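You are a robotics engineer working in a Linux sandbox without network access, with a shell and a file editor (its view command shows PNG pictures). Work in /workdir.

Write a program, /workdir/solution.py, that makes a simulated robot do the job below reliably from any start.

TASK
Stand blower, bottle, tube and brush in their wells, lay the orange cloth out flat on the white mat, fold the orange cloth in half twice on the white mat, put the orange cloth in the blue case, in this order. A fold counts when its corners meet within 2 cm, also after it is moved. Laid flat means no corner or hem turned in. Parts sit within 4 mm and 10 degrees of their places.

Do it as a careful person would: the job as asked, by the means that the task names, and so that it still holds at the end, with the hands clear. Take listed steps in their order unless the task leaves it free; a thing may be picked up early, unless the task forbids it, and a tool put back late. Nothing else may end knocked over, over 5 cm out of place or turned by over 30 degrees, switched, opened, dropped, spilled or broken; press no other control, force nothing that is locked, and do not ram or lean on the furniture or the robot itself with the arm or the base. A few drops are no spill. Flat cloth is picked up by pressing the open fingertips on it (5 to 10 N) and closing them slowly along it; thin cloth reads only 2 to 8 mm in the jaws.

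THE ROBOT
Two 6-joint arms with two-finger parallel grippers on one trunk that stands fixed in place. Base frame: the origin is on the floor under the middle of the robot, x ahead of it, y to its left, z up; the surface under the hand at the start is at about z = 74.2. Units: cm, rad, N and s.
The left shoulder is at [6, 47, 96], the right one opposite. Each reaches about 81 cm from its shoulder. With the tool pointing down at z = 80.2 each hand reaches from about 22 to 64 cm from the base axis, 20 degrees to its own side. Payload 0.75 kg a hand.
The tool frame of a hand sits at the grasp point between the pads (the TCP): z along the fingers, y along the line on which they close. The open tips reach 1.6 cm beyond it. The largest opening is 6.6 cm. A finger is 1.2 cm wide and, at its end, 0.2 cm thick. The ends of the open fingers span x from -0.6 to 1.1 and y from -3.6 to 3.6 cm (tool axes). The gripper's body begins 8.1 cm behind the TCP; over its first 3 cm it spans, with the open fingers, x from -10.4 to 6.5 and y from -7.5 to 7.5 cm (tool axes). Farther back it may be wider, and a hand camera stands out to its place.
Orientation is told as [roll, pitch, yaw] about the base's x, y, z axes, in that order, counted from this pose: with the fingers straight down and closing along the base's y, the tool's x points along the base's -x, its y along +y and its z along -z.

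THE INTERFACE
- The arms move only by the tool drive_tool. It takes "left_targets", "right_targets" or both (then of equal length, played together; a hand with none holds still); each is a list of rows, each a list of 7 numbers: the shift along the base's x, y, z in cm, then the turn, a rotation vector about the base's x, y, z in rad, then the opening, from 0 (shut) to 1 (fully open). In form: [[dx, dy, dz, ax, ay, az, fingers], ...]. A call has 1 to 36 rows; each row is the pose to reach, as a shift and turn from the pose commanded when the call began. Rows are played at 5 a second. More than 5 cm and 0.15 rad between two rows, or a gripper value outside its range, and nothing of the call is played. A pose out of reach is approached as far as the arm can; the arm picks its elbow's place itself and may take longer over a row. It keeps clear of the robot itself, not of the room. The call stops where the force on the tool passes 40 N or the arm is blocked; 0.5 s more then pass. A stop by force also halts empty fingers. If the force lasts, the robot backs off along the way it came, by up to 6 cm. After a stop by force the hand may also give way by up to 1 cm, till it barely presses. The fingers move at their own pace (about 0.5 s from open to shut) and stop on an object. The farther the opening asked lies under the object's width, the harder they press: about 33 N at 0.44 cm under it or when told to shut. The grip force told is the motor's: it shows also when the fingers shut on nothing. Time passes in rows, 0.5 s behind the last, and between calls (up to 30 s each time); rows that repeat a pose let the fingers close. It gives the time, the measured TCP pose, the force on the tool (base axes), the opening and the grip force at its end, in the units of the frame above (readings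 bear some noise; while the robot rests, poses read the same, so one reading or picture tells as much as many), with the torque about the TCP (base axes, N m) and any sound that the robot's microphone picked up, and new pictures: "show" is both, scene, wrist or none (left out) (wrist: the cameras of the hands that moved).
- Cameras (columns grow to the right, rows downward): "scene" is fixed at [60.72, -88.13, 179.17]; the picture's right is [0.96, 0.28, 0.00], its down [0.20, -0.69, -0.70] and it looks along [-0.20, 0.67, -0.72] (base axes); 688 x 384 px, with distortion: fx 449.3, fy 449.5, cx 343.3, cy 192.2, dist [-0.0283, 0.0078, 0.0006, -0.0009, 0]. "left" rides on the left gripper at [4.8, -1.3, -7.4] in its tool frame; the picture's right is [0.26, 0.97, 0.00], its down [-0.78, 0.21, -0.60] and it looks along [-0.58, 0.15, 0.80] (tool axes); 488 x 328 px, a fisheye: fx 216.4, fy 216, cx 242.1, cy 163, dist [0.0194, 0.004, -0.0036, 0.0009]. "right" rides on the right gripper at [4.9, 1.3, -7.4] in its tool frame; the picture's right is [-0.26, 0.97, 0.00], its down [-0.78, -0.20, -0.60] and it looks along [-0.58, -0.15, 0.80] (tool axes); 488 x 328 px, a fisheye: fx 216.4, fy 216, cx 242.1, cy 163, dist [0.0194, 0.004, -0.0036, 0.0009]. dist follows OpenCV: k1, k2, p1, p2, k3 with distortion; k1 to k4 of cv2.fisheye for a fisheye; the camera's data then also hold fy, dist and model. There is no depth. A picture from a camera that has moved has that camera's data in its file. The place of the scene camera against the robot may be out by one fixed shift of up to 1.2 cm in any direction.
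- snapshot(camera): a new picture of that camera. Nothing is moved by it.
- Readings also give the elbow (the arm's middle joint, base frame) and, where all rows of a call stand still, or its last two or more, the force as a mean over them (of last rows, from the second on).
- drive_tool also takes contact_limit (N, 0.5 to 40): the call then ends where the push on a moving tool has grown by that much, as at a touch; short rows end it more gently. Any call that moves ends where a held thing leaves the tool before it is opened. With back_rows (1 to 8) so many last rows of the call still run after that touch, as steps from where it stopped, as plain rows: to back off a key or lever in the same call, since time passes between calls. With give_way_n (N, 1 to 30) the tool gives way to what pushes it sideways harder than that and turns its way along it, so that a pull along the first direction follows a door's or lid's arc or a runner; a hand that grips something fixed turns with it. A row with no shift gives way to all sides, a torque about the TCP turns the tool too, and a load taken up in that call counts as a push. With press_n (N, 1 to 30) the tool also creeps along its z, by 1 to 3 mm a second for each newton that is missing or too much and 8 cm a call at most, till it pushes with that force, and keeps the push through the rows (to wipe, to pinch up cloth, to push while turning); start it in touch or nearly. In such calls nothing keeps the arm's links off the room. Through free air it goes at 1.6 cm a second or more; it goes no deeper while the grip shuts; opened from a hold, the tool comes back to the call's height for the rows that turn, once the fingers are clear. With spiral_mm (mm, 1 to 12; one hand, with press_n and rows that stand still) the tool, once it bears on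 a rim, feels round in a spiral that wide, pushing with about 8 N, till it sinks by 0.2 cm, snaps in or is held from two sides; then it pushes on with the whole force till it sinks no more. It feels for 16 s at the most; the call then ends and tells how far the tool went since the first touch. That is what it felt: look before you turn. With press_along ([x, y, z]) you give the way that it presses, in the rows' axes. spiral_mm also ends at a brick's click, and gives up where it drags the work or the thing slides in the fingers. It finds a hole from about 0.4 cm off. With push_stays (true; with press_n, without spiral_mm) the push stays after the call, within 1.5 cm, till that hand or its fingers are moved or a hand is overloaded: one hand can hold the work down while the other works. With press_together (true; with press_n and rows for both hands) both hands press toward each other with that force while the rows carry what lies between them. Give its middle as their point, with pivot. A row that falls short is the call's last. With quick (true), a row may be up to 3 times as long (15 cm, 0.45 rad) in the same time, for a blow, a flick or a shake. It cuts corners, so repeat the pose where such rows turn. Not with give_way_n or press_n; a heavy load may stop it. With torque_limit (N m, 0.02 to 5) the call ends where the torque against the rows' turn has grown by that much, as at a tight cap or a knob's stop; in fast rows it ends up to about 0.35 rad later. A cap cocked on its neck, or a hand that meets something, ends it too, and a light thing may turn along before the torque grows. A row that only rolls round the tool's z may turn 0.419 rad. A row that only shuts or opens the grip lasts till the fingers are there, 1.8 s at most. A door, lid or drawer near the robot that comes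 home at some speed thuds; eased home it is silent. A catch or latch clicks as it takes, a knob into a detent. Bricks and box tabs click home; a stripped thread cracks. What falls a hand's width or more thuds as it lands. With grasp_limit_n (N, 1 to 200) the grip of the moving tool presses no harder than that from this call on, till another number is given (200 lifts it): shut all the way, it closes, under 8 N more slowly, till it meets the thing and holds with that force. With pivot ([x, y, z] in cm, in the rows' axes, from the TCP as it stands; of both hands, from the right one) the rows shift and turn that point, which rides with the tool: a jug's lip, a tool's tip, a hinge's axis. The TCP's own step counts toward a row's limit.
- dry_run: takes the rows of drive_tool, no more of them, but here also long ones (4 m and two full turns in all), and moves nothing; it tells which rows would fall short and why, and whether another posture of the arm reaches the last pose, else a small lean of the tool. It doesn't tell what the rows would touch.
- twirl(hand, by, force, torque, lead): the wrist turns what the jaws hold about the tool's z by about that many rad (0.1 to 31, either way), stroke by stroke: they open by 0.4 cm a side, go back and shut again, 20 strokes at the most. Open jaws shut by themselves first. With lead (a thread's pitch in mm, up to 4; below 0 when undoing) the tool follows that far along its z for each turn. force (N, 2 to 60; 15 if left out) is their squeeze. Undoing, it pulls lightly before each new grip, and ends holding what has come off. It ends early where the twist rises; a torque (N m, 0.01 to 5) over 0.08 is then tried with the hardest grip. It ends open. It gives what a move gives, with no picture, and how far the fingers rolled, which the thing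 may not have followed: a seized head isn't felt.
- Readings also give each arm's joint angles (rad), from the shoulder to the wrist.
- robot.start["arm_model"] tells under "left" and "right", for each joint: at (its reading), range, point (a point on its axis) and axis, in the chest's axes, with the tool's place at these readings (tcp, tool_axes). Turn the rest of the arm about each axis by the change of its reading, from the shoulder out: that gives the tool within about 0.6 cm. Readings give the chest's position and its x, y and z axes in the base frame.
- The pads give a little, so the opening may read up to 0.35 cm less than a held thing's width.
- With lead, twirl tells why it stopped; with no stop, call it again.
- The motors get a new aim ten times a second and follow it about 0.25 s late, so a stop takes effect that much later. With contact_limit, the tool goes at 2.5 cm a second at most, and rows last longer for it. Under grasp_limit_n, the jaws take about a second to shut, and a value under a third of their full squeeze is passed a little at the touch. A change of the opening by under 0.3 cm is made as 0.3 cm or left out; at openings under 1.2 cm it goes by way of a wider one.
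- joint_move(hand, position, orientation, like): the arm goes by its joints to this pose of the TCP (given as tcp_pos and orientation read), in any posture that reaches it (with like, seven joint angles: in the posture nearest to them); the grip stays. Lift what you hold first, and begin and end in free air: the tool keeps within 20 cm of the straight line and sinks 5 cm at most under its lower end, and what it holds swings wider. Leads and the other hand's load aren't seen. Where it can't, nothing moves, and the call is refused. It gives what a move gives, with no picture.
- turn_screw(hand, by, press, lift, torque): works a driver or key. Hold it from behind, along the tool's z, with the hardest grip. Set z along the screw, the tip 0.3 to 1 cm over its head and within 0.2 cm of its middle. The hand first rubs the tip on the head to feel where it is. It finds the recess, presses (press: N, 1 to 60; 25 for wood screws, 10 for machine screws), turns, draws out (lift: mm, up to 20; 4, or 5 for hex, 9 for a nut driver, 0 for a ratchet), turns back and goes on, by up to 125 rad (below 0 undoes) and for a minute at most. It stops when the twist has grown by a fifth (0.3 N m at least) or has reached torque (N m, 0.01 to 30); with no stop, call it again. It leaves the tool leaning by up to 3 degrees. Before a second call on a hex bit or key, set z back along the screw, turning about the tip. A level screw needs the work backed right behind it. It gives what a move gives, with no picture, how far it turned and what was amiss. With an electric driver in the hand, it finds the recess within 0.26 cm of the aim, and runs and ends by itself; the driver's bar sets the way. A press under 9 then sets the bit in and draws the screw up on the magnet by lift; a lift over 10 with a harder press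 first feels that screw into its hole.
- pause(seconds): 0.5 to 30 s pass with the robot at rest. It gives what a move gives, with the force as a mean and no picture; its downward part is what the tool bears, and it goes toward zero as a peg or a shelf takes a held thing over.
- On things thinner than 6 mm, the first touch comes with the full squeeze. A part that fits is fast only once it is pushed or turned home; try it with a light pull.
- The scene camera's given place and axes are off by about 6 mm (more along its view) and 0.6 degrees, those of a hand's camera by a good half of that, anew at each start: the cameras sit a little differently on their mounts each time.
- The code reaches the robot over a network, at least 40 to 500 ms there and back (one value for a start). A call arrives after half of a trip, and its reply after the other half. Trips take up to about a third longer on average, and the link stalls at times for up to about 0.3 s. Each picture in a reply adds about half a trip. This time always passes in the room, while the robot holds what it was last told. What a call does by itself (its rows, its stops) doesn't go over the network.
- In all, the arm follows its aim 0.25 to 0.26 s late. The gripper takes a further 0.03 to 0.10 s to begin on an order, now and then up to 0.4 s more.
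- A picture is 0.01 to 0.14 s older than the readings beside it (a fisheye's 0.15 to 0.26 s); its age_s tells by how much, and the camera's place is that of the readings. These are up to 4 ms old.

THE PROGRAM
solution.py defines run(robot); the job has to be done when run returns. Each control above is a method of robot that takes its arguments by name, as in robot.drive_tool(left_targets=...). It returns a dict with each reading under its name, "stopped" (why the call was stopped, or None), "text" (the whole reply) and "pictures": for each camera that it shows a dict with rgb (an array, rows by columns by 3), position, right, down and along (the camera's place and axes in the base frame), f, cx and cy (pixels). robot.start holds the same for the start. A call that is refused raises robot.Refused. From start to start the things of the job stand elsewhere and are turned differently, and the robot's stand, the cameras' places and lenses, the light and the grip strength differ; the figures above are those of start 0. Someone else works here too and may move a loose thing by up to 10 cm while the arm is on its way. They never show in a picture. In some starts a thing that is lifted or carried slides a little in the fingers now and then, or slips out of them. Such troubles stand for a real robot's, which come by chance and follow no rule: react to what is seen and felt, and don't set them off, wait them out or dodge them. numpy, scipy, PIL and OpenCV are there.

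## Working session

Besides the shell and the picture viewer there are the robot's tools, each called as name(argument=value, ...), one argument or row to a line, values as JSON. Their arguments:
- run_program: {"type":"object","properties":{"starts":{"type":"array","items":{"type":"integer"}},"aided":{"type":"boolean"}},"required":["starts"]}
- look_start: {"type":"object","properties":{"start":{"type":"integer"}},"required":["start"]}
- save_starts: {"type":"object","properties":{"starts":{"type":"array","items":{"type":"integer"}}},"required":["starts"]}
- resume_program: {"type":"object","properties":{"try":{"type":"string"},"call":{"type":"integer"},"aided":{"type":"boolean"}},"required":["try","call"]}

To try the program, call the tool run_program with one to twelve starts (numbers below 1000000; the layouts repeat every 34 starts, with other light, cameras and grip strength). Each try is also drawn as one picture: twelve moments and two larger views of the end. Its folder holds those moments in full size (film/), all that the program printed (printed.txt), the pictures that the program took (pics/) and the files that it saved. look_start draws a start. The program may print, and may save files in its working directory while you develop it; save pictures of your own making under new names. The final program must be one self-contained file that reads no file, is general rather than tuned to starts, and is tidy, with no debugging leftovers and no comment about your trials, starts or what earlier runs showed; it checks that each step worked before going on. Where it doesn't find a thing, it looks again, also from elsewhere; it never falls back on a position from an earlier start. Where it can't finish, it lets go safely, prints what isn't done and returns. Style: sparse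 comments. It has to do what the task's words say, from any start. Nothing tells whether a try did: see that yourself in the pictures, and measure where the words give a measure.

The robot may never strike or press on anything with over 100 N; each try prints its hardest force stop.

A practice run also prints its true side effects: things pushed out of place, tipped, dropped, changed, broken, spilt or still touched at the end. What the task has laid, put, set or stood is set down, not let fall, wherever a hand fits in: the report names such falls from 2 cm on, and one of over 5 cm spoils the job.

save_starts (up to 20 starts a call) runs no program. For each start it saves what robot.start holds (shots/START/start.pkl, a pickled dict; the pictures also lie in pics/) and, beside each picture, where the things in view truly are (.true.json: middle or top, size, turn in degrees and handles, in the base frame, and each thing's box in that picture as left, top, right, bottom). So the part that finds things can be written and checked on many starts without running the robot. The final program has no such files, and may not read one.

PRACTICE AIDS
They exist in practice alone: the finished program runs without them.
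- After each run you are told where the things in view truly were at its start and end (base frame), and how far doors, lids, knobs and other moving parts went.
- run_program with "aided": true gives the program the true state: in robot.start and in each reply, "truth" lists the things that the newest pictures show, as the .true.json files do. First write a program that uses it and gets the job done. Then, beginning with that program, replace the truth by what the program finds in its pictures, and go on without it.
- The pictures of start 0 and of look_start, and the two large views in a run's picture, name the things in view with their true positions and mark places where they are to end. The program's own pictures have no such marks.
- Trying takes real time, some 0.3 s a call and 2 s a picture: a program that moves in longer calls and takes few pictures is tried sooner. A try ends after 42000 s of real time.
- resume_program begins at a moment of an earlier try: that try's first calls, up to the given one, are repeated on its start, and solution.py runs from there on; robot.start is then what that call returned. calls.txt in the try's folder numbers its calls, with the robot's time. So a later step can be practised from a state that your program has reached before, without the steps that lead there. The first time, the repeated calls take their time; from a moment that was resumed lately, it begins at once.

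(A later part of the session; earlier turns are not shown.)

```bash
cd /workdir && python3 - <<'E'
s=open('src/a_core.py').read()
s=s.replace('''        reach = norm(tip - HAND_LENGTH * along - self.shoulder - self.errors[6:9])
        best''','''        wrist = tip - HAND_LENGTH * along - self.shoulder - self.errors[6:9]
        reach = norm(wrist) + 0.25 * np.maximum(0.0, -wrist[:, 2])
        best''')
s=s.replace('''def wrap(angle''','''def cross(a, b):
    return a[..., 0] * b[..., 1] - a[..., 1] * b[..., 0]


def wrap(angle''')
open('src/a_core.py','w').write(s)
s=open('src/d_items.py').read()
a=s.index("    def look_at("); b=s.index("    def lookouts(")
s=s[:a]+'''    def viewpoint(self, arm, target, height, swing=0.0, back=0.25):
        """A pose from which the target shows well clear of the fingers, or None."""
        yaw = bearing(target - arm.shoulder) + swing
        for back in np.arange(back, 1.6, 0.1):
            R = attitude(yaw, max(np.arctan(back) - 0.42, -0.15))
            pose = at_height(target - back * height * heading(yaw), TABLE_Z + height) - R @ arm.mount[0], R
            if arm.reaches(pose) and self.room(pose) > 1:
                return pose
        return None

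    def look_at(self, arm, target, height=27.0, swing=0.0):
        pose = self.viewpoint(arm, target, height, swing)
        if pose is None:
            return None
        self.take_turn(arm)
        self.rise(arm)
        self.go(arm, pose, grip=1.0, step=3.5, rest=2)
        return self.look(arm)

'''+s[b:]
open('src/d_items.py','w').write(s)
E
cat > src/e_outline.py <<'E'


# ---------------------------------------------------------------- seeing cloth

SIDE = 29.8


def warmth(rgb):
    return (rgb[..., 0] - rgb[..., 1]) / (rgb.sum(-1) + 20)


class Vertex:
    """A place where the outline turns sharply; it may be a corner of the cloth or only the end of a fold."""

    def __init__(self, outline, index):
        self.index = index
        self.point = outline.at(index)
        self.ways, self.runs, lines, bends = [], [], [], []
        for sense in (1, -1):
            points = outline.at(index + sense * np.arange(3, 14))
            way = np.linalg.svd(points - points.mean(0))[2][0]
            way *= np.sign(way @ (points[-1] - points[0]))
            self.ways.append(way)
            lines.append(points.mean(0))
            bends.append(np.abs(cross(way, points - points.mean(0))).max())
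            self.runs.append(outline.straight_run(index, sense))
        self.angle = np.arccos(np.clip(self.ways[0] @ self.ways[1], -1, 1))
        self.outward = -unit(self.ways[0] + self.ways[1])
        tip = lines[0] + self.ways[0] * cross(lines[1] - lines[0], self.ways[1]) / (cross(*self.ways) + 1e-6)
        self.blunt, self.bend = norm(tip - self.point), max(bends)
        self.score = np.exp(-((self.angle - np.pi / 2) / 0.3) ** 2 - (self.blunt / 0.8) ** 2 - (self.bend / 0.25) ** 2)


class Outline:
    """The outline of the cloth on the table, counterclockwise, as some pictures agree on it."""

    STEP = 0.25

    def __init__(self, views, centre, z=MAT_Z + 0.1):
        self.views = views
        self.grid = Grid(centre, 42, 0.14)
        cloth, bare = np.zeros((2,) + self.grid.shape, bool)
        for view in views:
            rgb = self.grid.draw(view, view.colours(), z)
            warm = warmth(rgb) > 0.085
            cloth |= warm
            bare |= ~warm & (rgb.max(-1) > 45)
        mask = cv2.morphologyEx((cloth & ~bare).astype(np.uint8), cv2.MORPH_CLOSE, np.ones((3, 3)))
        contours = cv2.findContours(mask, cv2.RETR_EXTERNAL, cv2.CHAIN_APPROX_NONE)[0]
        self.area = max(map(cv2.contourArea, contours), default=0) * self.grid.step**2
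        if self.area < 50:
            raise Lost("the cloth is not in sight")
        contour = max(contours, key=cv2.contourArea)
        self.mask = cv2.drawContours(np.zeros_like(mask), [contour], -1, 1, -1) > 0
        self.centre = at_height(self.grid.xy[self.mask].mean(0), MAT_Z)
        self.whole = np.sum(ndimage.binary_dilation(self.mask, iterations=2) & ~cloth & ~bare) < 25
        points = ndimage.gaussian_filter1d(self.grid.origin + self.grid.step * contour[:, 0, ::-1], 1.2, axis=0, mode="wrap")
        if cross(points, np.roll(points, -1, 0)).sum() < 0:
            points = points[::-1]
        length = np.r_[0, np.cumsum(norm(np.diff(points, axis=0)))]
        self.points = at_height(np.c_[[np.interp(np.arange(0, length[-1], self.STEP), length, c) for c in points.T]].T, MAT_Z)
        ahead, behind = (unit(np.roll(self.points, shift, 0) - self.points) for shift in (-7, 7))
        sharpness = np.where(cross(ahead, behind) > 0, (ahead * behind).sum(1), -1)
        peaks = (sharpness > -0.8) & (sharpness == ndimage.maximum_filter1d(sharpness, 13, mode="wrap"))
        self.vertices = [Vertex(self, index) for index in np.flatnonzero(peaks)]

    def at(self, index):
        return self.points[index % len(self.points)]

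    def straight_run(self, index, sense):
        """For how many steps from this point on the outline stays about straight."""
        points = self.at(index + sense * np.arange(int(SIDE / self.STEP) + 4))
        for count in range(8, len(points), 2):
            chord = points[count] - points[0]
            if np.abs(cross(unit(chord), points[:count] - points[0])).max() > 0.3 + 0.03 * norm(chord):
                break
        return count - 2

    def depth(self, points):
        """How far points lie inside the outline."""
        contour = self.points[:, :2].astype(np.float32)
        return np.array([cv2.pointPolygonTest(contour, (float(x), float(y)), True) for x, y, _ in np.atleast_2d(points)])

    def box(self):
        """The corners of the tightest rectangle, counterclockwise."""
        corners = at_height(cv2.boxPoints(cv2.minAreaRect(self.points[:, :2].astype(np.float32))), MAT_Z)
        return corners if cross(corners[1] - corners[0], corners[2] - corners[1]) > 0 else corners[::-1]
E
cat > src/f_cloth.py <<'E'


# ---------------------------------------------------------------- handling cloth

HAND_BALLS = np.array([(-8, 0, -11, 2.5), (-4, 0, -11, 2.5), (4.5, 0, -9, 2.5), (0, 5, -10.5, 2.5), (0, -5, -10.5, 2.5),
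                       (0, 0, -12, 3.5), (0, 0, -18, 4), (0, 0, -4.5, 2.5), (0, 0, -1, 1.5)])


def hands_gap(first, second):
    a, b = (p + HAND_BALLS[:, :3] @ R.T for p, R in (first, second))
    return np.min(norm(a[:, None] - b) - HAND_BALLS[:, 3] - HAND_BALLS[:, 3:])


class ClothHands(ItemHands):
    """Pinches the cloth, spreads it on the mat, folds it and draws it into the case."""

    press, squeeze = 4, 12

    def __init__(self, robot):
        super().__init__(robot)
        self.cloth_at = None

    # -- looking

    def cloth_views(self, centre):
        poses = {arm: self.viewpoint(arm, centre, 31, 0, 0.55) for arm in self.arms if norm((centre - arm.shoulder)[:2]) < 76}
        if len(poses) == 2 and None not in poses.values() and hands_gap(*poses.values()) > 2:
            self.move({arm: [(at_height(arm.pose[0], max(arm.pose[0][2], 86)), arm.pose[1]), pose] for arm, pose in poses.items()},
                      dict.fromkeys(poses, 1.0), step=3.5, rest=2)
            return [self.look(arm) for arm in self.arms]
        arm = min(self.arms, key=lambda arm: norm(centre - arm.shoulder))
        return [view for swing in (0.6, -0.6) if (view := self.look_at(arm, centre, 31, swing))]

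    def see_cloth(self):
        places = [self.cloth_at] + [self.mat.point(x, y) for x, y in ((-8, 35), (0, 0), (12, 35), (-5, -30))]
        for centre in [place for place in places if place is not None]:
            try:
                outline = Outline(self.cloth_views(centre), centre)
                if norm((outline.centre - centre)[:2]) > 9 or not outline.whole:
                    outline = Outline(self.cloth_views(outline.centre) + outline.views * (not outline.whole), outline.centre)
            except Lost:
                continue
            self.cloth_at = outline.centre
            note(self, outline)  #D
            return outline
        raise Trouble("the cloth is nowhere to be seen")

    # -- pinching

    def bear_down(self, rows, **options):
        """Plays rows of (shift, opening) while the fingertips press on the table."""
        targets = {arm.name + "_targets": [[*map(float, shift), 0.0, 0.0, 0.0, float(grip)] for shift, grip in steps]
                   for arm, steps in rows.items()}
        self.call("drive_tool", **targets, press_n=self.press, press_along=[0, 0, -1], **options)
        for arm, steps in rows.items():
            arm.grip = steps[-1][1]

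    def pinch_pose(self, arm, point, closing, lean=np.zeros(3)):
        pose = arm.level_hand(at_height(point, MAT_Z), closing, lean)
        if pose and self.room(pose) > 1 and arm.reaches(pose, (pose[0] + 5 * UP, pose[1])):
            return pose
        return None

    def touch_down(self, poses, width):
        """Presses the open fingertips, both bearing alike, on the table at these poses."""
        goals = {arm: p + R @ TIP for arm, (p, R) in poses.items()}
        tips, axes = dict(goals), {arm: R for arm, (_, R) in poses.items()}

        def above(arm, height):
            return tips[arm] + height * UP - axes[arm] @ TIP, axes[arm]

        for arm in self.arms:
            if arm not in poses:
                self.take_turn(*poses)
        self.move({arm: [above(arm, 10.0)] for arm in poses}, dict.fromkeys(poses, width / FULL_OPEN), step=3)
        for attempt in range(3):
            self.move({arm: [above(arm, 2.5)] for arm in poses}, step=2)
            self.move({arm: [above(arm, 0.5)] for arm in poses}, step=1.2)
            for _ in range(5):
                before = {arm: arm.tip[2] for arm in poses}
                self.bear_down({arm: [(np.zeros(3), arm.grip)] * 4 for arm in poses})
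                if all(before[arm] - arm.tip[2] < 0.04 or arm.force[2] > self.press + 1.5 for arm in poses):
                    break
            miss = {arm: arm.tip - at_height(goals[arm], arm.tip[2]) for arm in poses}
            log("  down", *[np.r_[miss[a][:2], slope(a), a.tip[2], a.force[2]] for a in poses])  #D
            if all(abs(arm.slope) < 0.011 and norm(miss[arm]) < 0.4 for arm in poses):
                return
            for arm in poses:
                tips[arm] = tips[arm] - 0.8 * miss[arm]
                axes[arm] = rot(0.8 * arm.slope * np.cross(UP, axes[arm][:, 1])) @ axes[arm]

    def pinch(self, poses, width):
        self.touch_down(poses, width)
        self.bear_down({arm: [(np.zeros(3), arm.grip * s) for s in np.r_[np.linspace(1, 0, 7)[1:], 0]] for arm in poses},
                       grasp_limit_n=self.squeeze)
        log("  pinched", [(a.opening, self.reading[a.name + "_grasp_force"]) for a in poses], self.reading["t"], ct(self))  #D
        if any(arm.opening < 0.07 for arm in poses):
            self.bear_down({arm: [(np.zeros(3), s * width / FULL_OPEN) for s in (0.3, 0.6, 1, 1)] for arm in poses})
            self.move({arm: [(arm.pose[0] + 6 * UP, arm.pose[1])] for arm in poses})
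            raise Lost("the cloth did not come between the fingers")

    def release(self, sweeps, leans=None):
        """Opens a little and smooths the pinched place down along each hand's sweep."""
        self.fingers(dict.fromkeys(sweeps, 0.3), grasp_limit_n=200)
        self.trace({arm: [(arm.tip + sweep + rise * UP, bearing(arm.pose[1][:, 1])) for rise in (0, 7)] for arm, sweep in sweeps.items()},
                   step=1.0, leans=leans)

    # -- spreading

    def corner_grips(self, arm, point, outward):
        """Ways to pinch a point, as (pose, closing), the closing first along the outward bearing."""
        for skew, flip in itertools.product((0, 0.25, -0.25, 0.5, -0.5, 0.78, -0.78), (0, np.pi)):
            pose = self.pinch_pose(arm, point, outward + skew + flip)
            if pose:
                yield pose, outward + skew + flip

    @staticmethod
    def twist(arm, point, closing):
        return wrap(closing - np.pi / 2 - bearing(point - arm.shoulder))

    def drape(self, vertex):
        """The left hand hangs the cloth by one corner and draws it out across the mat."""
        arm, point = self.left, vertex.point - 3.2 * vertex.outward
        end = next((p for y in np.arange(-11, 10) if norm(((p := self.mat.point(-6, y)) - arm.shoulder)[:2]) < 66), self.mat.point(-6, 10))
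        start = self.mat.point(-6, min(self.mat.local(end)[1] + 55, 47))
        turn = wrap(self.mat.yaw - np.pi / 2 - bearing(vertex.outward))
        swing = bearing(end - arm.shoulder) - bearing(point - arm.shoulder)
        for (pose, closing), turn in itertools.product(self.corner_grips(arm, point, bearing(vertex.outward)), (turn, turn - 2 * np.pi * np.sign(turn))):
            twists = self.twist(arm, point, closing) + np.array([0, turn - swing, turn - bearing(start - arm.shoulder) + bearing(point - arm.shoulder) - np.sign(turn) * min(abs(turn), 1.0)])
            if np.abs(twists).max() < 2.7:
                break
        else:
            return False
        log("drape", self.mat.local(point), closing, turn, twists)  #D
        self.pinch({arm: pose}, 3.6)
        held_back = closing + turn - np.sign(turn) * min(abs(turn), 1.0)
        self.trace({arm: [(point + 12 * UP, closing), (start + 42 * UP, held_back)]}, step=2.5)
        way = unit(end - start)
        self.trace({arm: [(start + 4 * way + 36 * UP, held_back), (start + 22 * way + 25 * UP, closing + turn),
                          (end - 7 * way + 4 * UP, closing + turn), (end + 0.8 * UP, closing + turn)]})
        self.release({arm: 3 * way})
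        self.cloth_at = end - 17 * way
        return True

    def lay_plan(self, outline, ends):
        """How both hands take two places, given as (point, outward bearing) for the left and the right; or None."""
        (a, _), (b, _) = ends
        turn = wrap(self.mat.yaw - np.pi / 2 - bearing(b - a))
        if abs(turn) > 1.75:
            return None
        options = []
        for arm, (point, outward) in zip(self.arms, ends):
            def strain(closing):
                twist, swung = self.twist(arm, point, closing), bearing(point - arm.shoulder)
                return max(abs(twist), *(abs(twist + turn + swung - bearing(self.mat.point(x, 11 * arm.side) - arm.shoulder)) for x in (-20, 15)))

            options.append([grip for grip in self.corner_grips(arm, point, outward) if strain(grip[1]) < 2.6][:5])
        for left, right in sorted(itertools.product(*options), key=lambda pair: sum(abs(wrap(g[1] - e[1], np.pi)) for g, e in zip(pair, ends))):
            if hands_gap(left[0], right[0]) > 1.5:
                return {self.left: left, self.right: right}, turn, -np.sign(cross(b - a, outline.centre - a))
        return None

    def lay(self, grips, turn, way):
        """Hangs the cloth between both hands and lays it down while drawing it away from the robot (way 1) or towards it (-1)."""
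        self.pinch({arm: pose for arm, (pose, _) in grips.items()}, 3.6)
        middle = np.array([-2.0, np.clip(-self.mat.centre[1], -2.5, 2.5)])
        apart = norm(self.left.tip - self.right.tip)

        def hold(x, z, half):
            return {arm: (self.mat.point(middle[0] + x, middle[1] + arm.side * half, z), closing + turn) for arm, (_, closing) in grips.items()}

        def along(*places, **options):
            return self.trace({arm: [place[arm] for place in places] for arm in self.arms}, **options)

        start = -18.5
        if way < 0:
            start = next(x for x in np.arange(23, -20, -1) if all(norm((p - arm.shoulder)[:2]) < 72 for arm, (p, _) in hold(x, 0, 11).items()))
        half = 11.0
        along({arm: (arm.tip + 8 * UP, closing) for arm, (_, closing) in grips.items()}, hold(-4, 33, min(half, max(apart / 2, 9.5))))
        along(hold(start, 33, half))
        log("  hang", ct(self), self.left.force, self.right.force)  #D
        end = way * 11.4
        along(hold(start + way * 1.5, 26, half), hold(start + way * 9, 20, half), hold(end - way * 3, 3, half), hold(end, 0.8, half))
        self.release({arm: 2.2 * self.mat.R @ [way, arm.side, 0] for arm in self.arms})
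        self.cloth_at = self.mat.point(*middle)

    def spread_once(self, outline, fresh):
        options = []
        if outline.area > 330:
            for a, b in itertools.permutations(outline.vertices, 2):
                apart = norm(a.point - b.point)
                if 18 < apart < SIDE + 1.5:
                    options.append(((a.score + 0.1) * (b.score + 0.1) * np.exp((apart - SIDE) / 10), a, b))
        for score, a, b in sorted(options, key=lambda option: -option[0]):
            plan = self.lay_plan(outline, [(v.point - 3.2 * v.outward, bearing(v.outward)) for v in (a, b)])
            if plan:
                log("lay", outline.vertices.index(a), outline.vertices.index(b), score, plan[1:])  #D
                return self.lay(*plan)
        for vertex in sorted(outline.vertices, key=lambda v: -(v.score + 0.2) * norm(v.point - outline.centre) ** 2):
            if self.drape(vertex):
                return log("draped", outline.vertices.index(vertex))  #D
        raise Trouble("the cloth is out of reach")
E
cat >> dev.py <<'E'
NOTES=[]
def note(c,o):
    t=truth(c,'cloth'); own=np.array(t['own_corners'])+getattr(c,'off',0) if t else None
    NOTES.append(dict(views=o.views,centre=o.centre,own=own,t=c.reading['t'],open=t and t['lies_open'],top=t and t['top_z'],mat=c.mat))
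    dump(NOTES,'notes')
    log('SEEN',len(NOTES)-1,c.reading['t'],'area',round(o.area),o.whole,t and (t['lies_open'],t['top_z']),
        ' '.join(f"{i}:{v.score:.2f}"+('*%d'%norm(own-v.point).argmin() if t and norm(own-v.point).min()<1.2 else '') for i,v in enumerate(o.vertices)))
def draw_note(n,k=0,size=420,half=27,o=None,label=''):
    o=o or Outline(n['views'],n['centre']); g=Grid(o.centre,half,2*half/size); v=o.views[k]
    im=np.nan_to_num(g.draw(v,v.rgb.astype(np.float32),MAT_Z+.1)).clip(0,255).astype(np.uint8)[::-1,::-1].copy()
    px=lambda p: tuple(int(x) for x in (size-g.cell(p))[::-1])
    for p in o.points[::3]: cv2.circle(im,px(p),0,(0,0,255),-1)
    for i,x in enumerate(o.vertices):
        cv2.putText(im,f'{i}:{x.score:.1f}',tuple(np.add(px(x.point+2.2*x.outward),(-14,4)).tolist()),0,.42,(0,0,160),1)
    if n['own'] is not None:
        for i,p in enumerate(n['own']): cv2.circle(im,px(p),5,(0,255,255),1)
    cv2.putText(im,f"{label} {n['open']}",(4,16),0,.55,(255,0,255),2)
    return im
E
cat > e15.py <<'E'
def run(robot):
    def body(c):
        c.calibrate(); c.calibrated=1; c.locate_case()
        try:
            for it in c.items:
                c.pack(it); log('PACKED',it.name,c.reading['t'],c.ncalls)
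        except Trouble as e:
            log('FAILED',traceback.format_exc()[-500:]); print('FAILED',e)
            if c.held: return
        c.park(*c.arms); checkpoint(c,'packed'); log('calls',c.ncalls)
        for k in range(3):
            try: c.spread_once(c.see_cloth(),k==0)
            except Lost as e: log('LOST',e)
        c.see_cloth()
    record(ClothHands,robot,body)
E
./build.sh e15.py && cat > t.py <<'E'
from lib import *
import json
ims=[]
for s in range(12):
    V=load(f'runs/025_start{s}/views'); c=restore(ClothHands,None,f'runs/025_start{s}/cal'); c.case=None
    T={t['name']:t for t in json.load(open(glob.glob(f'shots/{s}/pics/*scene.true.json')[0]))['things']}
    off=c.mat.centre-T['white mat']['top']
    v=V['heap']; v.hidden=None
    cl=T['orange cloth']; t=time.time(); o=Outline([v],np.array(cl['centre'])); t=time.time()-t
    best=max(o.vertices,key=lambda v:(v.score + 0.2) * norm(v.point - o.centre) ** 2)
    print(s,round(t,2),round(o.area),o.whole,norm(np.array(cl['own_corners'])+off-best.point), [c.viewpoint(a,c.mat.centre,31,0,.55) and c.viewpoint(a,c.mat.centre,31,0,.55)[0]-c.mat.centre for a in c.arms],hands_gap(*[c.viewpoint(a,c.mat.centre,31,0,.55) for a in c.arms]))
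E
python3 t.py
```

```text
0 0.12 194 True [ 7.89  3.95  7.57 22.02] [array([-6.7 ,  9.43, 23.86]), array([ -5.53, -10.23,  23.89])] 3.696563771735333
1 0.08 221 True [17.6  25.13 20.7   0.41] [array([-5.41, 10.2 , 23.87]), array([ -5.52, -10.4 ,  23.88])] 4.016600477536171
2 0.07 209 True [15.08 17.56 16.59  1.89] [array([-6.82,  9.35, 23.88]), array([-6.91, -9.49, 23.83])] 3.5022902492115993
3 0.07 206 True [15.98 21.58 20.74  3.76] [array([-6.62,  9.51, 23.87]), array([ -5.66, -10.28,  23.84])] 3.7811921833087805
4 0.07 187 True [16.64 22.12 17.48  0.28] [array([-6.63,  9.45, 23.85]), array([ -5.57, -10.28,  23.9 ])] 3.7260549921921395
5 0.07 181 True [16.73 23.89 22.11  2.15] [array([-6.88,  9.36, 23.92]), array([-6.87, -9.49, 23.86])] 3.4858990986577876
6 0.06 179 True [16.25 20.04 18.52  0.43] [array([-6.6,  9.5, 23.9]), array([-6.71, -9.66, 23.9 ])] 3.587337632981747
7 0.07 185 True [15.69 20.91 18.31  0.51] [array([-6.6 ,  9.44, 23.88]), array([-6.56, -9.65, 23.84])] 3.498855932753262
8 0.06 217 False [16.14 23.27 22.4   0.25] [array([-6.77,  9.41, 23.88]), array([-6.79, -9.57, 23.84])] 3.5460045320082134
9 0.08 182 True [15.66 20.91 18.09  0.26] [array([-7.24,  9.1 , 23.86]), array([-7.12, -9.32, 23.86])] 3.401362976437577
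10 0.07 159 True [16.52 18.47 18.59  0.31] [array([-6.69,  9.46, 23.91]), array([-6.75, -9.61, 23.84])] 3.568290800072157
11 0.07 190 True [18.39 25.49 14.83  2.52] [array([-6.  ,  9.88, 23.89]), array([ -5.02, -10.6 ,  23.9 ])] 3.95690407653575
```

```bash
cd /workdir && sed -i 's/centre, 31, 0, 0.55)/centre, 30, 0, 0.65)/' src/f_cloth.py && ./build.sh e15.py
```

```text
(no output)
```

run_program(
  starts=[3,9,13,18,31,32,1,0],
  aided=true,
)

```text
start 3: the program ran to its end; ended at 525 s after 302 calls; force stops 0; side effects: none; picture: runs/029_start3/film.png
truly, at the start (base frame, cm): black air blower middle [65.7, 27.0, 79.4], turned -166.0 degrees; white spray bottle middle [56.9, 35.1, 79.1], turned 154.0 degrees; yellow swab tube middle [44.6, 55.5, 78.2], turned 93.0 degrees; red keyboard brush middle [54.5, 29.1, 78.6], turned -87.0 degrees; orange cloth middle [31.4, 35.8, 75.7], its own corners [[27.6, 35.3, 74.1], [34.2, 29.2, 74.1], [34.2, 30.2, 76.7], [34.9, 48.3, 74.2]], 24% lying open; white mat top [43.5, 6.0, 74.2], turned -90.0 degrees; blue case top [37.0, -27.5, 74.4], turned -90.0 degrees; blue case middle [40.2, -27.5, 75.5], turned -90.0 degrees
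truly, at the end (base frame, cm): black air blower middle [51.5, -19.6, 79.8], turned 86.0 degrees; white spray bottle middle [51.7, -25.8, 79.5], turned 95.0 degrees; yellow swab tube middle [51.5, -31.1, 78.6], turned 28.0 degrees; red keyboard brush middle [51.7, -36.1, 79.0], turned -137.0 degrees; orange cloth middle [38.3, 7.7, 75.1], its own corners [[39.5, 12.0, 74.3], [31.3, 22.8, 74.7], [27.7, 11.7, 74.3], [35.1, -3.8, 74.4]], 44% lying open; white mat top [43.5, 6.0, 74.2], turned -90.0 degrees; blue case top [37.0, -27.5, 74.4], turned -90.0 degrees; blue case middle [40.2, -27.5, 75.5], turned -90.0 degrees
CHECKPOINT packed t 410.8

start 9: the program ran to its end; ended at 290 s after 152 calls; force stops 0; side effects: ck bottle is still touched; picture: runs/029_start9/film.png
truly, at the start (base frame, cm): black air blower middle [73.4, 34.9, 79.4], turned -119.0 degrees; white spray bottle middle [65.8, 33.4, 79.1], turned -158.0 degrees; yellow swab tube middle [54.4, 34.3, 78.2], turned 53.0 degrees; red keyboard brush middle [60.9, 26.7, 78.6], turned -108.0 degrees; orange cloth middle [39.5, 37.3, 75.9], its own corners [[36.7, 34.4, 74.1], [45.0, 31.1, 74.1], [37.3, 32.0, 74.7], [36.1, 50.3, 74.2]], 21% lying open; white mat top [53.5, 1.0, 74.2], turned -90.0 degrees; blue case top [47.0, -32.5, 74.4], turned -90.0 degrees
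truly, at the end (base frame, cm): black air blower middle [61.7, -24.4, 79.8], turned 168.0 degrees; white spray bottle middle [37.1, -0.4, 92.3], turned 175.0 degrees; yellow swab tube middle [54.4, 34.3, 78.2], turned 53.0 degrees; red keyboard brush middle [60.9, 26.7, 78.6], turned -108.0 degrees; orange cloth middle [39.5, 37.3, 75.9], its own corners [[36.7, 34.4, 74.1], [45.0, 31.1, 74.1], [37.3, 32.0, 74.7], [36.1, 50.3, 74.2]], 21% lying open; white mat top [53.5, 1.0, 74.2], turned -90.0 degrees; blue case top [47.0, -32.5, 74.4], turned -90.0 degrees; blue case middle [50.2, -32.5, 75.5], turned -90.0 degrees
FAILED the right hand cannot reach [ 61. -27.  93.]

start 13: the program ran to its end; ended at 528 s after 299 calls; force stops 0; side effects: none; picture: runs/029_start13/film.png
truly, at the start (base frame, cm): black air blower middle [54.8, 41.6, 79.4], turned -17.0 degrees; white spray bottle middle [64.8, 50.7, 79.1], turned -159.0 degrees; yellow swab tube middle [63.3, 37.9, 78.2], turned -23.0 degrees; red keyboard brush middle [70.7, 20.0, 78.6], turned -93.0 degrees; orange cloth middle [35.5, 33.6, 76.4], its own corners [[31.5, 32.4, 74.1], [39.5, 26.9, 74.1], [30.8, 36.2, 74.3], [38.2, 47.8, 74.1]], 23% lying open; white mat top [48.5, 1.0, 74.2], turned -90.0 degrees; blue case top [42.0, -32.5, 74.4], turned -90.0 degrees; blue case middle [45.2, -32.5, 75.5], turned -90.0 degrees
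truly, at the end (base frame, cm): black air blower middle [56.6, -24.5, 79.8], turned -111.0 degrees; white spray bottle middle [56.5, -30.8, 79.5], turned 136.0 degrees; yellow swab tube middle [56.7, -36.3, 78.6], turned -65.0 degrees; red keyboard brush middle [56.7, -41.3, 79.0], turned -104.0 degrees; orange cloth middle [45.2, 7.7, 75.1], its own corners [[37.7, 7.4, 74.3], [44.4, -6.7, 74.3], [45.6, 19.2, 74.3], [37.8, 23.9, 74.4]], 48% lying open; white mat top [48.5, 1.0, 74.2], turned -90.0 degrees; blue case top [42.0, -32.5, 74.4], turned -90.0 degrees; blue case middle [45.2, -32.5, 75.5], turned -90.0 degrees
CHECKPOINT packed t 398.1

start 18: the program ran to its end; ended at 1096 s after 448 calls; force stops 0; side effects: none; picture: runs/029_start18/film.png
truly, at the start (base frame, cm): black air blower middle [43.0, 38.0, 79.4], turned 105.0 degrees; white spray bottle middle [55.1, 36.8, 79.1], turned 38.0 degrees; yellow swab tube middle [45.3, 46.8, 78.2], turned 92.0 degrees; red keyboard brush middle [37.6, 35.6, 78.6], turned -68.0 degrees; orange cloth middle [25.6, 47.8, 76.0], its own corners [[22.5, 44.8, 74.1], [29.2, 38.8, 74.1], [20.9, 43.3, 77.3], [30.2, 59.4, 74.1]], 21% lying open; white mat top [38.5, 11.0, 74.2], turned -90.0 degrees; blue case top [32.0, -22.5, 74.4], turned -90.0 degrees; blue case middle [35.2, -22.5, 75.5], turned -90.0 degrees
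truly, at the end (base frame, cm): black air blower middle [46.5, -14.5, 79.8], turned -148.0 degrees; white spray bottle middle [46.7, -20.7, 79.5], turned -27.0 degrees; yellow swab tube middle [46.4, -26.2, 78.6], turned 26.0 degrees; red keyboard brush middle [46.7, -38.2, 76.2], turned 52.0 degrees; orange cloth middle [32.6, 15.4, 74.8], its own corners [[31.7, 18.6, 74.3], [34.1, -4.4, 75.3], [34.6, 24.2, 74.5], [30.7, 34.9, 74.1]], 59% lying open; white mat top [38.5, 11.0, 74.2], turned -90.0 degrees; blue case top [32.0, -22.5, 74.4], turned -90.0 degrees; blue case middle [35.3, -22.5, 75.5], turned -90.0 degrees
FAILED the brush is not in its well
CHECKPOINT packed t 943.0

start 31: the program ran to its end; ended at 248 s after 116 calls; force stops 0; side effects: ck blower is still touched; picture: runs/029_start31/film.png
truly, at the start (base frame, cm): black air blower middle [50.7, 31.8, 79.4], turned 7.0 degrees; white spray bottle middle [54.6, 53.8, 79.1], turned -2.0 degrees; yellow swab tube middle [59.8, 26.1, 78.2], turned 82.0 degrees; red keyboard brush middle [71.0, 20.2, 78.6], turned -90.0 degrees; orange cloth middle [35.1, 38.5, 76.4], its own corners [[30.7, 36.7, 74.1], [35.1, 29.3, 74.1], [28.9, 36.7, 77.5], [41.9, 48.0, 74.2]], 19% lying open; white mat top [48.5, 1.0, 74.2], turned -90.0 degrees; blue case top [42.0, -32.5, 74.4], turned -90.0 degrees; blue case middle [45.2, -32.5, 75.5], turned -90.0 degrees
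truly, at the end (base frame, cm): black air blower middle [37.5, -4.6, 75.9], turned -112.0 degrees; white spray bottle middle [54.6, 53.8, 79.1], turned -2.0 degrees; yellow swab tube middle [59.8, 26.1, 78.2], turned 82.0 degrees; red keyboard brush middle [71.0, 20.2, 78.6], turned -90.0 degrees; orange cloth middle [35.1, 38.5, 76.4], its own corners [[30.7, 36.7, 74.1], [35.1, 29.3, 74.1], [28.9, 36.7, 77.5], [41.9, 48.0, 74.2]], 19% lying open; white mat top [48.5, 1.0, 74.2], turned -90.0 degrees; blue case top [42.0, -32.5, 74.4], turned -90.0 degrees; blue case middle [45.2, -32.5, 75.5], turned -90.0 degrees
FAILED there is no room on the mat for the blower

start 32: the program ran to its end; ended at 547 s after 296 calls; force stops 0; side effects: none; picture: runs/029_start32/film.png
truly, at the start (base frame, cm): black air blower middle [55.4, 37.1, 79.4], turned 66.0 degrees; white spray bottle middle [66.6, 42.2, 79.1], turned -79.0 degrees; yellow swab tube middle [70.1, 29.3, 78.2], turned 67.0 degrees; red keyboard brush middle [45.9, 33.3, 78.6], turned -52.0 degrees; orange cloth middle [32.9, 42.7, 76.5], its own corners [[29.8, 40.7, 74.1], [38.2, 36.6, 74.1], [28.9, 36.9, 81.1], [32.4, 56.7, 74.5]], 20% lying open; white mat top [43.5, 6.0, 74.2], turned -90.0 degrees; blue case top [37.0, -27.5, 74.4], turned -90.0 degrees; blue case middle [40.2, -27.5, 75.5], turned -90.0 degrees
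truly, at the end (base frame, cm): black air blower middle [51.6, -19.6, 79.8], turned 12.0 degrees; white spray bottle middle [51.6, -25.6, 79.5], turned -140.0 degrees; yellow swab tube middle [51.5, -31.2, 78.6], turned 21.0 degrees; red keyboard brush middle [51.7, -36.1, 79.0], turned -73.0 degrees; orange cloth middle [42.3, -6.7, 75.6], its own corners [[35.9, -6.4, 74.3], [26.3, -8.8, 74.3], [47.2, -0.9, 74.3], [59.6, -0.3, 74.3]], 32% lying open; white mat top [43.5, 6.0, 74.2], turned -90.0 degrees; blue case top [37.0, -27.5, 74.4], turned -90.0 degrees; blue case middle [40.2, -27.5, 75.5], turned -90.0 degrees
CHECKPOINT packed t 414.1

start 1: the program ran to its end; ended at 588 s after 289 calls; force stops 0; side effects: none; picture: runs/029_start1/film.png
truly, at the start (base frame, cm): black air blower middle [44.8, 33.2, 79.4], turned -48.0 degrees; white spray bottle middle [61.9, 18.7, 79.1], turned 99.0 degrees; yellow swab tube middle [59.5, 29.5, 78.2], turned -56.0 degrees; red keyboard brush middle [47.5, 23.5, 78.6], turned -104.0 degrees; orange cloth middle [27.5, 35.3, 76.0], its own corners [[22.1, 35.2, 74.1], [24.6, 24.2, 75.1], [25.8, 30.3, 82.1], [35.5, 47.2, 74.1]], 26% lying open; white mat top [38.5, 1.0, 74.2], turned -90.0 degrees; blue case top [32.0, -32.5, 74.4], turned -90.0 degrees; blue case middle [35.2, -32.5, 75.5], turned -90.0 degrees
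truly, at the end (base frame, cm): black air blower middle [46.4, -24.5, 79.8], turned -107.0 degrees; white spray bottle middle [46.4, -30.8, 79.5], turned 26.0 degrees; yellow swab tube middle [46.6, -36.2, 78.6], turned -113.0 degrees; red keyboard brush middle [46.5, -41.1, 79.0], turned -121.0 degrees; orange cloth middle [33.2, 5.8, 75.1], its own corners [[42.8, 12.8, 74.7], [28.8, 23.1, 74.1], [27.4, 12.9, 74.3], [32.3, -13.1, 74.3]], 46% lying open; white mat top [38.5, 1.0, 74.2], turned -90.0 degrees; blue case top [32.0, -32.5, 74.4], turned -90.0 degrees; blue case middle [35.2, -32.5, 75.5], turned -90.0 degrees
CHECKPOINT packed t 468.0

start 0: the program ran to its end; ended at 552 s after 289 calls; force stops 0; side effects: none; picture: runs/029_start0/film.png
truly, at the start (base frame, cm): black air blower middle [65.6, 45.7, 79.4], turned 156.0 degrees; white spray bottle middle [43.7, 34.6, 79.1], turned 158.0 degrees; yellow swab tube middle [55.5, 31.4, 78.2], turned -164.0 degrees; red keyboard brush middle [66.5, 27.3, 78.6], turned -63.0 degrees; orange cloth middle [32.6, 43.6, 76.3], its own corners [[28.3, 41.3, 74.1], [35.9, 35.0, 74.1], [29.0, 40.6, 77.2], [35.3, 56.1, 74.1]], 22% lying open; white mat top [43.5, 6.0, 74.2], turned -90.0 degrees; blue case top [37.0, -27.5, 74.4], turned -90.0 degrees; blue case middle [40.2, -27.5, 75.5], turned -90.0 degrees
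truly, at the end (base frame, cm): black air blower middle [51.8, -19.5, 79.8], turned 73.0 degrees; white spray bottle middle [51.7, -25.8, 79.5], turned 104.0 degrees; yellow swab tube middle [51.6, -31.3, 78.6], turned 152.0 degrees; red keyboard brush middle [51.6, -36.1, 79.0], turned -96.0 degrees; orange cloth middle [37.7, 2.3, 75.3], its own corners [[35.1, 1.9, 74.7], [35.5, -10.9, 74.5], [53.0, 8.6, 74.3], [28.1, 16.0, 74.3]], 46% lying open; white mat top [43.5, 6.0, 74.2], turned -90.0 degrees; blue case top [37.0, -27.5, 74.4], turned -90.0 degrees; blue case middle [40.2, -27.5, 75.5], turned -90.0 degrees
CHECKPOINT packed t 450.5
```

```bash
cd /workdir; cat > notes.py <<'E'
from lib import *
import sys
run=sys.argv[1]; ims=[]; cols=int(sys.argv[2]); starts=sys.argv[3:] or [d.split('start')[1] for d in sorted(glob.glob(f'runs/{run}_start*'))]
for s in starts:
    f=f'runs/{run}_start{s}/notes.pkl'
    if not os.path.exists(f): continue
    N=load(f)
    row=[draw_note(n,0,380,25,label=f'{s}/{i}') for i,n in enumerate(N)]
    ims+=row+[row[0]*0]*(-len(row)%cols)
sheet(ims,'v/a.png',cols)
E
python3 notes.py 029 4 3 13 18 32 1 0; for s in 3 13 18 32 1 0; do echo == $s; sed -n '/^calls/,$p' runs/029_start$s/log.txt | grep -v "  down" | cut -c1-130 | sed 's/own .*open/open/'; done
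```

```text
== 3
calls [259]
SEEN 0 417.2 area 188 True (0.24, 79.2) 0:0.07 1:0.51 2:0.02 3:0.00 4:0.00 5:0.02 6:0.15 7:0.69
drape [-11.14  41.08] 1.78 -3.35 [ 0.21 -2.11 -2.24]
  pinched [(0.25, 13.5)] 430.3 open 0.23 top 
draped 7
SEEN 1 457.3 area 296 True (0.43, 77.8) 0:0.00 1:0.01 2:0.00*1 3:0.90*2
drape [-11.91   3.66] 2.65 -4.22 [ 2.05 -2.11 -2.24]
  pinched [(0.0, 8.1)] 474.5 open 0.43 top 77
LOST the cloth did not come between the fingers
SEEN 2 487.7 area 371 True (0.45, 77.5) 0:0.77*2 1:0.01 2:0.02 3:0.00*1
lay 0 2 0.05 ((-0.5810911991016585), (-1.0))
  pinched [(0.0, 2.4), (0.23, 14.2)] 511.2 own [[39.5, 12.0, 74.3], [31.3, 22.8, 74.8], [30.0, 10.2, 74.3], [35.9, -4.0, 74.3]] op
LOST the cloth did not come between the fingers
SEEN 3 524.7 area 372 True (0.44, 77.6) 0:0.32 1:0.00 2:0.00*1 3:0.47*2
== 13
calls [250]
SEEN 0 404.0 area 188 True (0.23, 81.8) 0:0.53 1:0.33 2:0.05 3:0.84*3 4:0.00 5:0.00
drape [-10.76  43.3 ] 1.44 -3.01 [-0.05 -2.16 -2.14]
  pinched [(0.22, 13.7)] 415.6 open 0.22 top 
draped 3
SEEN 1 445.5 area 331 True (0.46, 77.7) 0:0.00 1:0.10 2:0.00 3:0.01 4:0.30
lay 1 0 0.01 ((0.2071617285550298), (1.0))
  pinched [(0.0, 3.3), (0.24, 16.7)] 472.0 own [[50.1, 13.6, 74.2], [36.2, 20.6, 74.1], [36.5, 11.8, 74.3], [43.7, -10.5, 74.8]] o
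LOST the cloth did not come between the fingers
SEEN 2 478.7 area 328 True (0.46, 77.7) 0:0.02 1:0.73 2:0.02 3:0.25
drape [-12.44  18.13] 2.73 -4.3 [ 1.91 -2.16 -2.14]
  pinched [(0.17, 12.5)] 498.6 open 0.47 top
draped 3
SEEN 3 527.5 area 402 True (0.48, 78.1) 0:0.00*0 1:0.19 2:0.88 3:0.85*3
== 18
calls [402]
SEEN 0 951.2 area 176 True (0.21, 79.5) 0:0.00 1:0.26 2:0.34*1 3:0.34 4:0.15 5:0.54*3 6:0.76
drape [-12.04  48.18] 1.68 -3.25 [-0.42 -2.09 -2.43]
  pinched [(0.34, 12.9)] 967.0 open 0.2 top 7
draped 6
SEEN 1 995.5 area 340 True (0.42, 77.5) 0:0.23 1:0.70*2 2:0.67 3:0.08
lay 2 0 0.19 ((0.2673227899524333), (1.0))
STOP 425 stopped in row 5 (left hand): the held thing left the tool; the commanded pose is now the measured one
  pinched [(0.66, 0.1), (0.36, 10.9)] 1011.7 own [[39.4, 22.7, 74.2], [24.8, 28.3, 76.2], [44.3, 10.2, 74.3], [29.9, 1.9, 74.9]] o
  hang open 0.22 top 109.0 [ 1.1 -6.1  1. ] 
SEEN 2 1042.6 area 317 True (0.38, 77.6) 0:0.08*3 1:0.02 2:0.00 3:0.02 4:0.81
drape [-2.74  6.2 ] 2.49 -4.06 [ 1.71 -2.09 -2.43]
  pinched [(0.24, 11.4)] 1063.3 open 0.36 top 
draped 4
SEEN 3 1094.8 area 478 True (0.59, 77.1) 0:0.02 1:0.00 2:0.01*1 3:0.53 4:0.73*3 5:0.02
== 32
calls [248]
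SEEN 0 420.5 area 175 True (0.2, 81.7) 0:0.00 1:0.04 2:0.03 3:0.00 4:0.11*3
drape [-10.42  47.84] 1.59 -3.16 [-0.22 -2.13 -2.24]
  pinched [(0.23, 17.4)] 433.6 open 0.2 top 8
draped 4
SEEN 1 464.4 area 329 True (0.39, 78.7) 0:0.00*2 1:0.12 2:0.25*3 3:0.77*0 4:0.64*1 5:0.01
drape [-12.15  17.73] 1.88 -3.46 [ 1.04 -2.13 -2.24]
  pinched [(0.31, 14.0)] 480.8 open 0.38 top 
draped 4
SEEN 2 507.5 area 434 True (0.51, 77.0) 0:0.00*0 1:0.52*1 2:0.13 3:0.00 4:0.91*2
lay 4 1 0.54 ((-0.4359635377536648), (-1.0))
STOP 285 stopped in row 5 (left hand): the held thing left the tool; the commanded pose is now the measured one
  pinched [(0.6, 0.0), (0.65, 16.9)] 520.7 own [[25.9, 12.3, 75.4], [38.1, -6.2, 74.6], [25.5, 18.1, 74.3], [48.0, 27.6, 76.5]] op
  hang open 0.16 top 108.6 [-5.6  2.1 -1.7] 
SEEN 3 546.6 area 227 True (0.32, 78.5) 0:0.03*1 1:0.07 2:0.29 3:0.65*3 4:0.00 5:0.00*2
== 1
calls [248]
SEEN 0 474.6 area 219 True (0.26, 82.1) 0:0.18*1 1:0.17 2:0.90*3 3:0.12
drape [-4.87 43.23] 1.05 -2.62 [-0.42 -2.01 -2.06]
  pinched [(0.22, 13.1)] 488.2 open 0.25 top 
draped 2
SEEN 1 515.5 area 355 True (0.44, 78.4) 0:0.75*3 1:0.13*0 2:0.78*1
lay 1 0 0.16 ((0.2608933660123913), (1.0))
  pinched [(0.0, 7.0), (0.26, 13.3)] 539.0 own [[42.4, 12.7, 74.8], [28.6, 23.5, 74.1], [27.7, 12.7, 74.3], [32.6, -11.8, 74.3]] o
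LOST the cloth did not come between the fingers
SEEN 2 548.2 area 361 True (0.44, 77.6) 0:0.40*3 1:0.41*0 2:0.89*1
lay 1 0 0.2 ((0.2839220716486386), (1.0))
  pinched [(0.0, 16.3), (0.31, 13.6)] 564.0 own [[43.6, 12.5, 75.5], [28.2, 23.1, 74.1], [27.9, 12.9, 74.3], [32.8, -11.7, 74.3]] 
LOST the cloth did not come between the fingers
SEEN 3 587.0 area 378 True (0.46, 77.7) 0:0.47*3 1:0.52*0 2:0.85*1
== 0
calls [248]
SEEN 0 457.6 area 186 True (0.22, 81.2) 0:0.00 1:0.01 2:0.41 3:0.09 4:0.02 5:0.26
drape [-8.93 31.97] -0.39 -1.18 [-1.66 -2.12 -2.24]
STOP 257 stopped in row 5 (left hand): the held thing left the tool; the commanded pose is now the measured one
  pinched [(0.6, 0.0)] 470.2 open 0.22 top 79
draped 2
SEEN 1 498.1 area 380 True (0.46, 78.7) 0:0.00 1:0.06*1 2:0.87*2 3:0.00*3
lay 2 1 0.1 ((0.7156368758270242), (1.0))
  pinched [(0.0, 5.1), (0.42, 13.2)] 522.4 own [[35.1, 1.9, 74.6], [36.5, -10.6, 74.5], [50.9, 8.7, 74.3], [28.1, 16.0, 74.6]] ope
LOST the cloth did not come between the fingers
SEEN 2 529.6 area 370 True (0.45, 78.6) 0:0.00 1:0.00 2:0.09*1 3:0.88*2 4:0.00*3
lay 3 2 0.12 ((0.7452017914252425), (1.0))
  pinched [(0.0, 13.1), (0.9, 11.9)] 543.0 own [[35.1, 1.8, 74.6], [35.7, -10.3, 74.6], [50.2, 9.3, 74.3], [28.0, 15.9, 74.6]] ope
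LOST the cloth did not come between the fingers
SEEN 3 550.5 area 381 True (0.46, 78.4) 0:0.00 1:0.18 2:0.05*1 3:0.92*2 4:0.00*3
```

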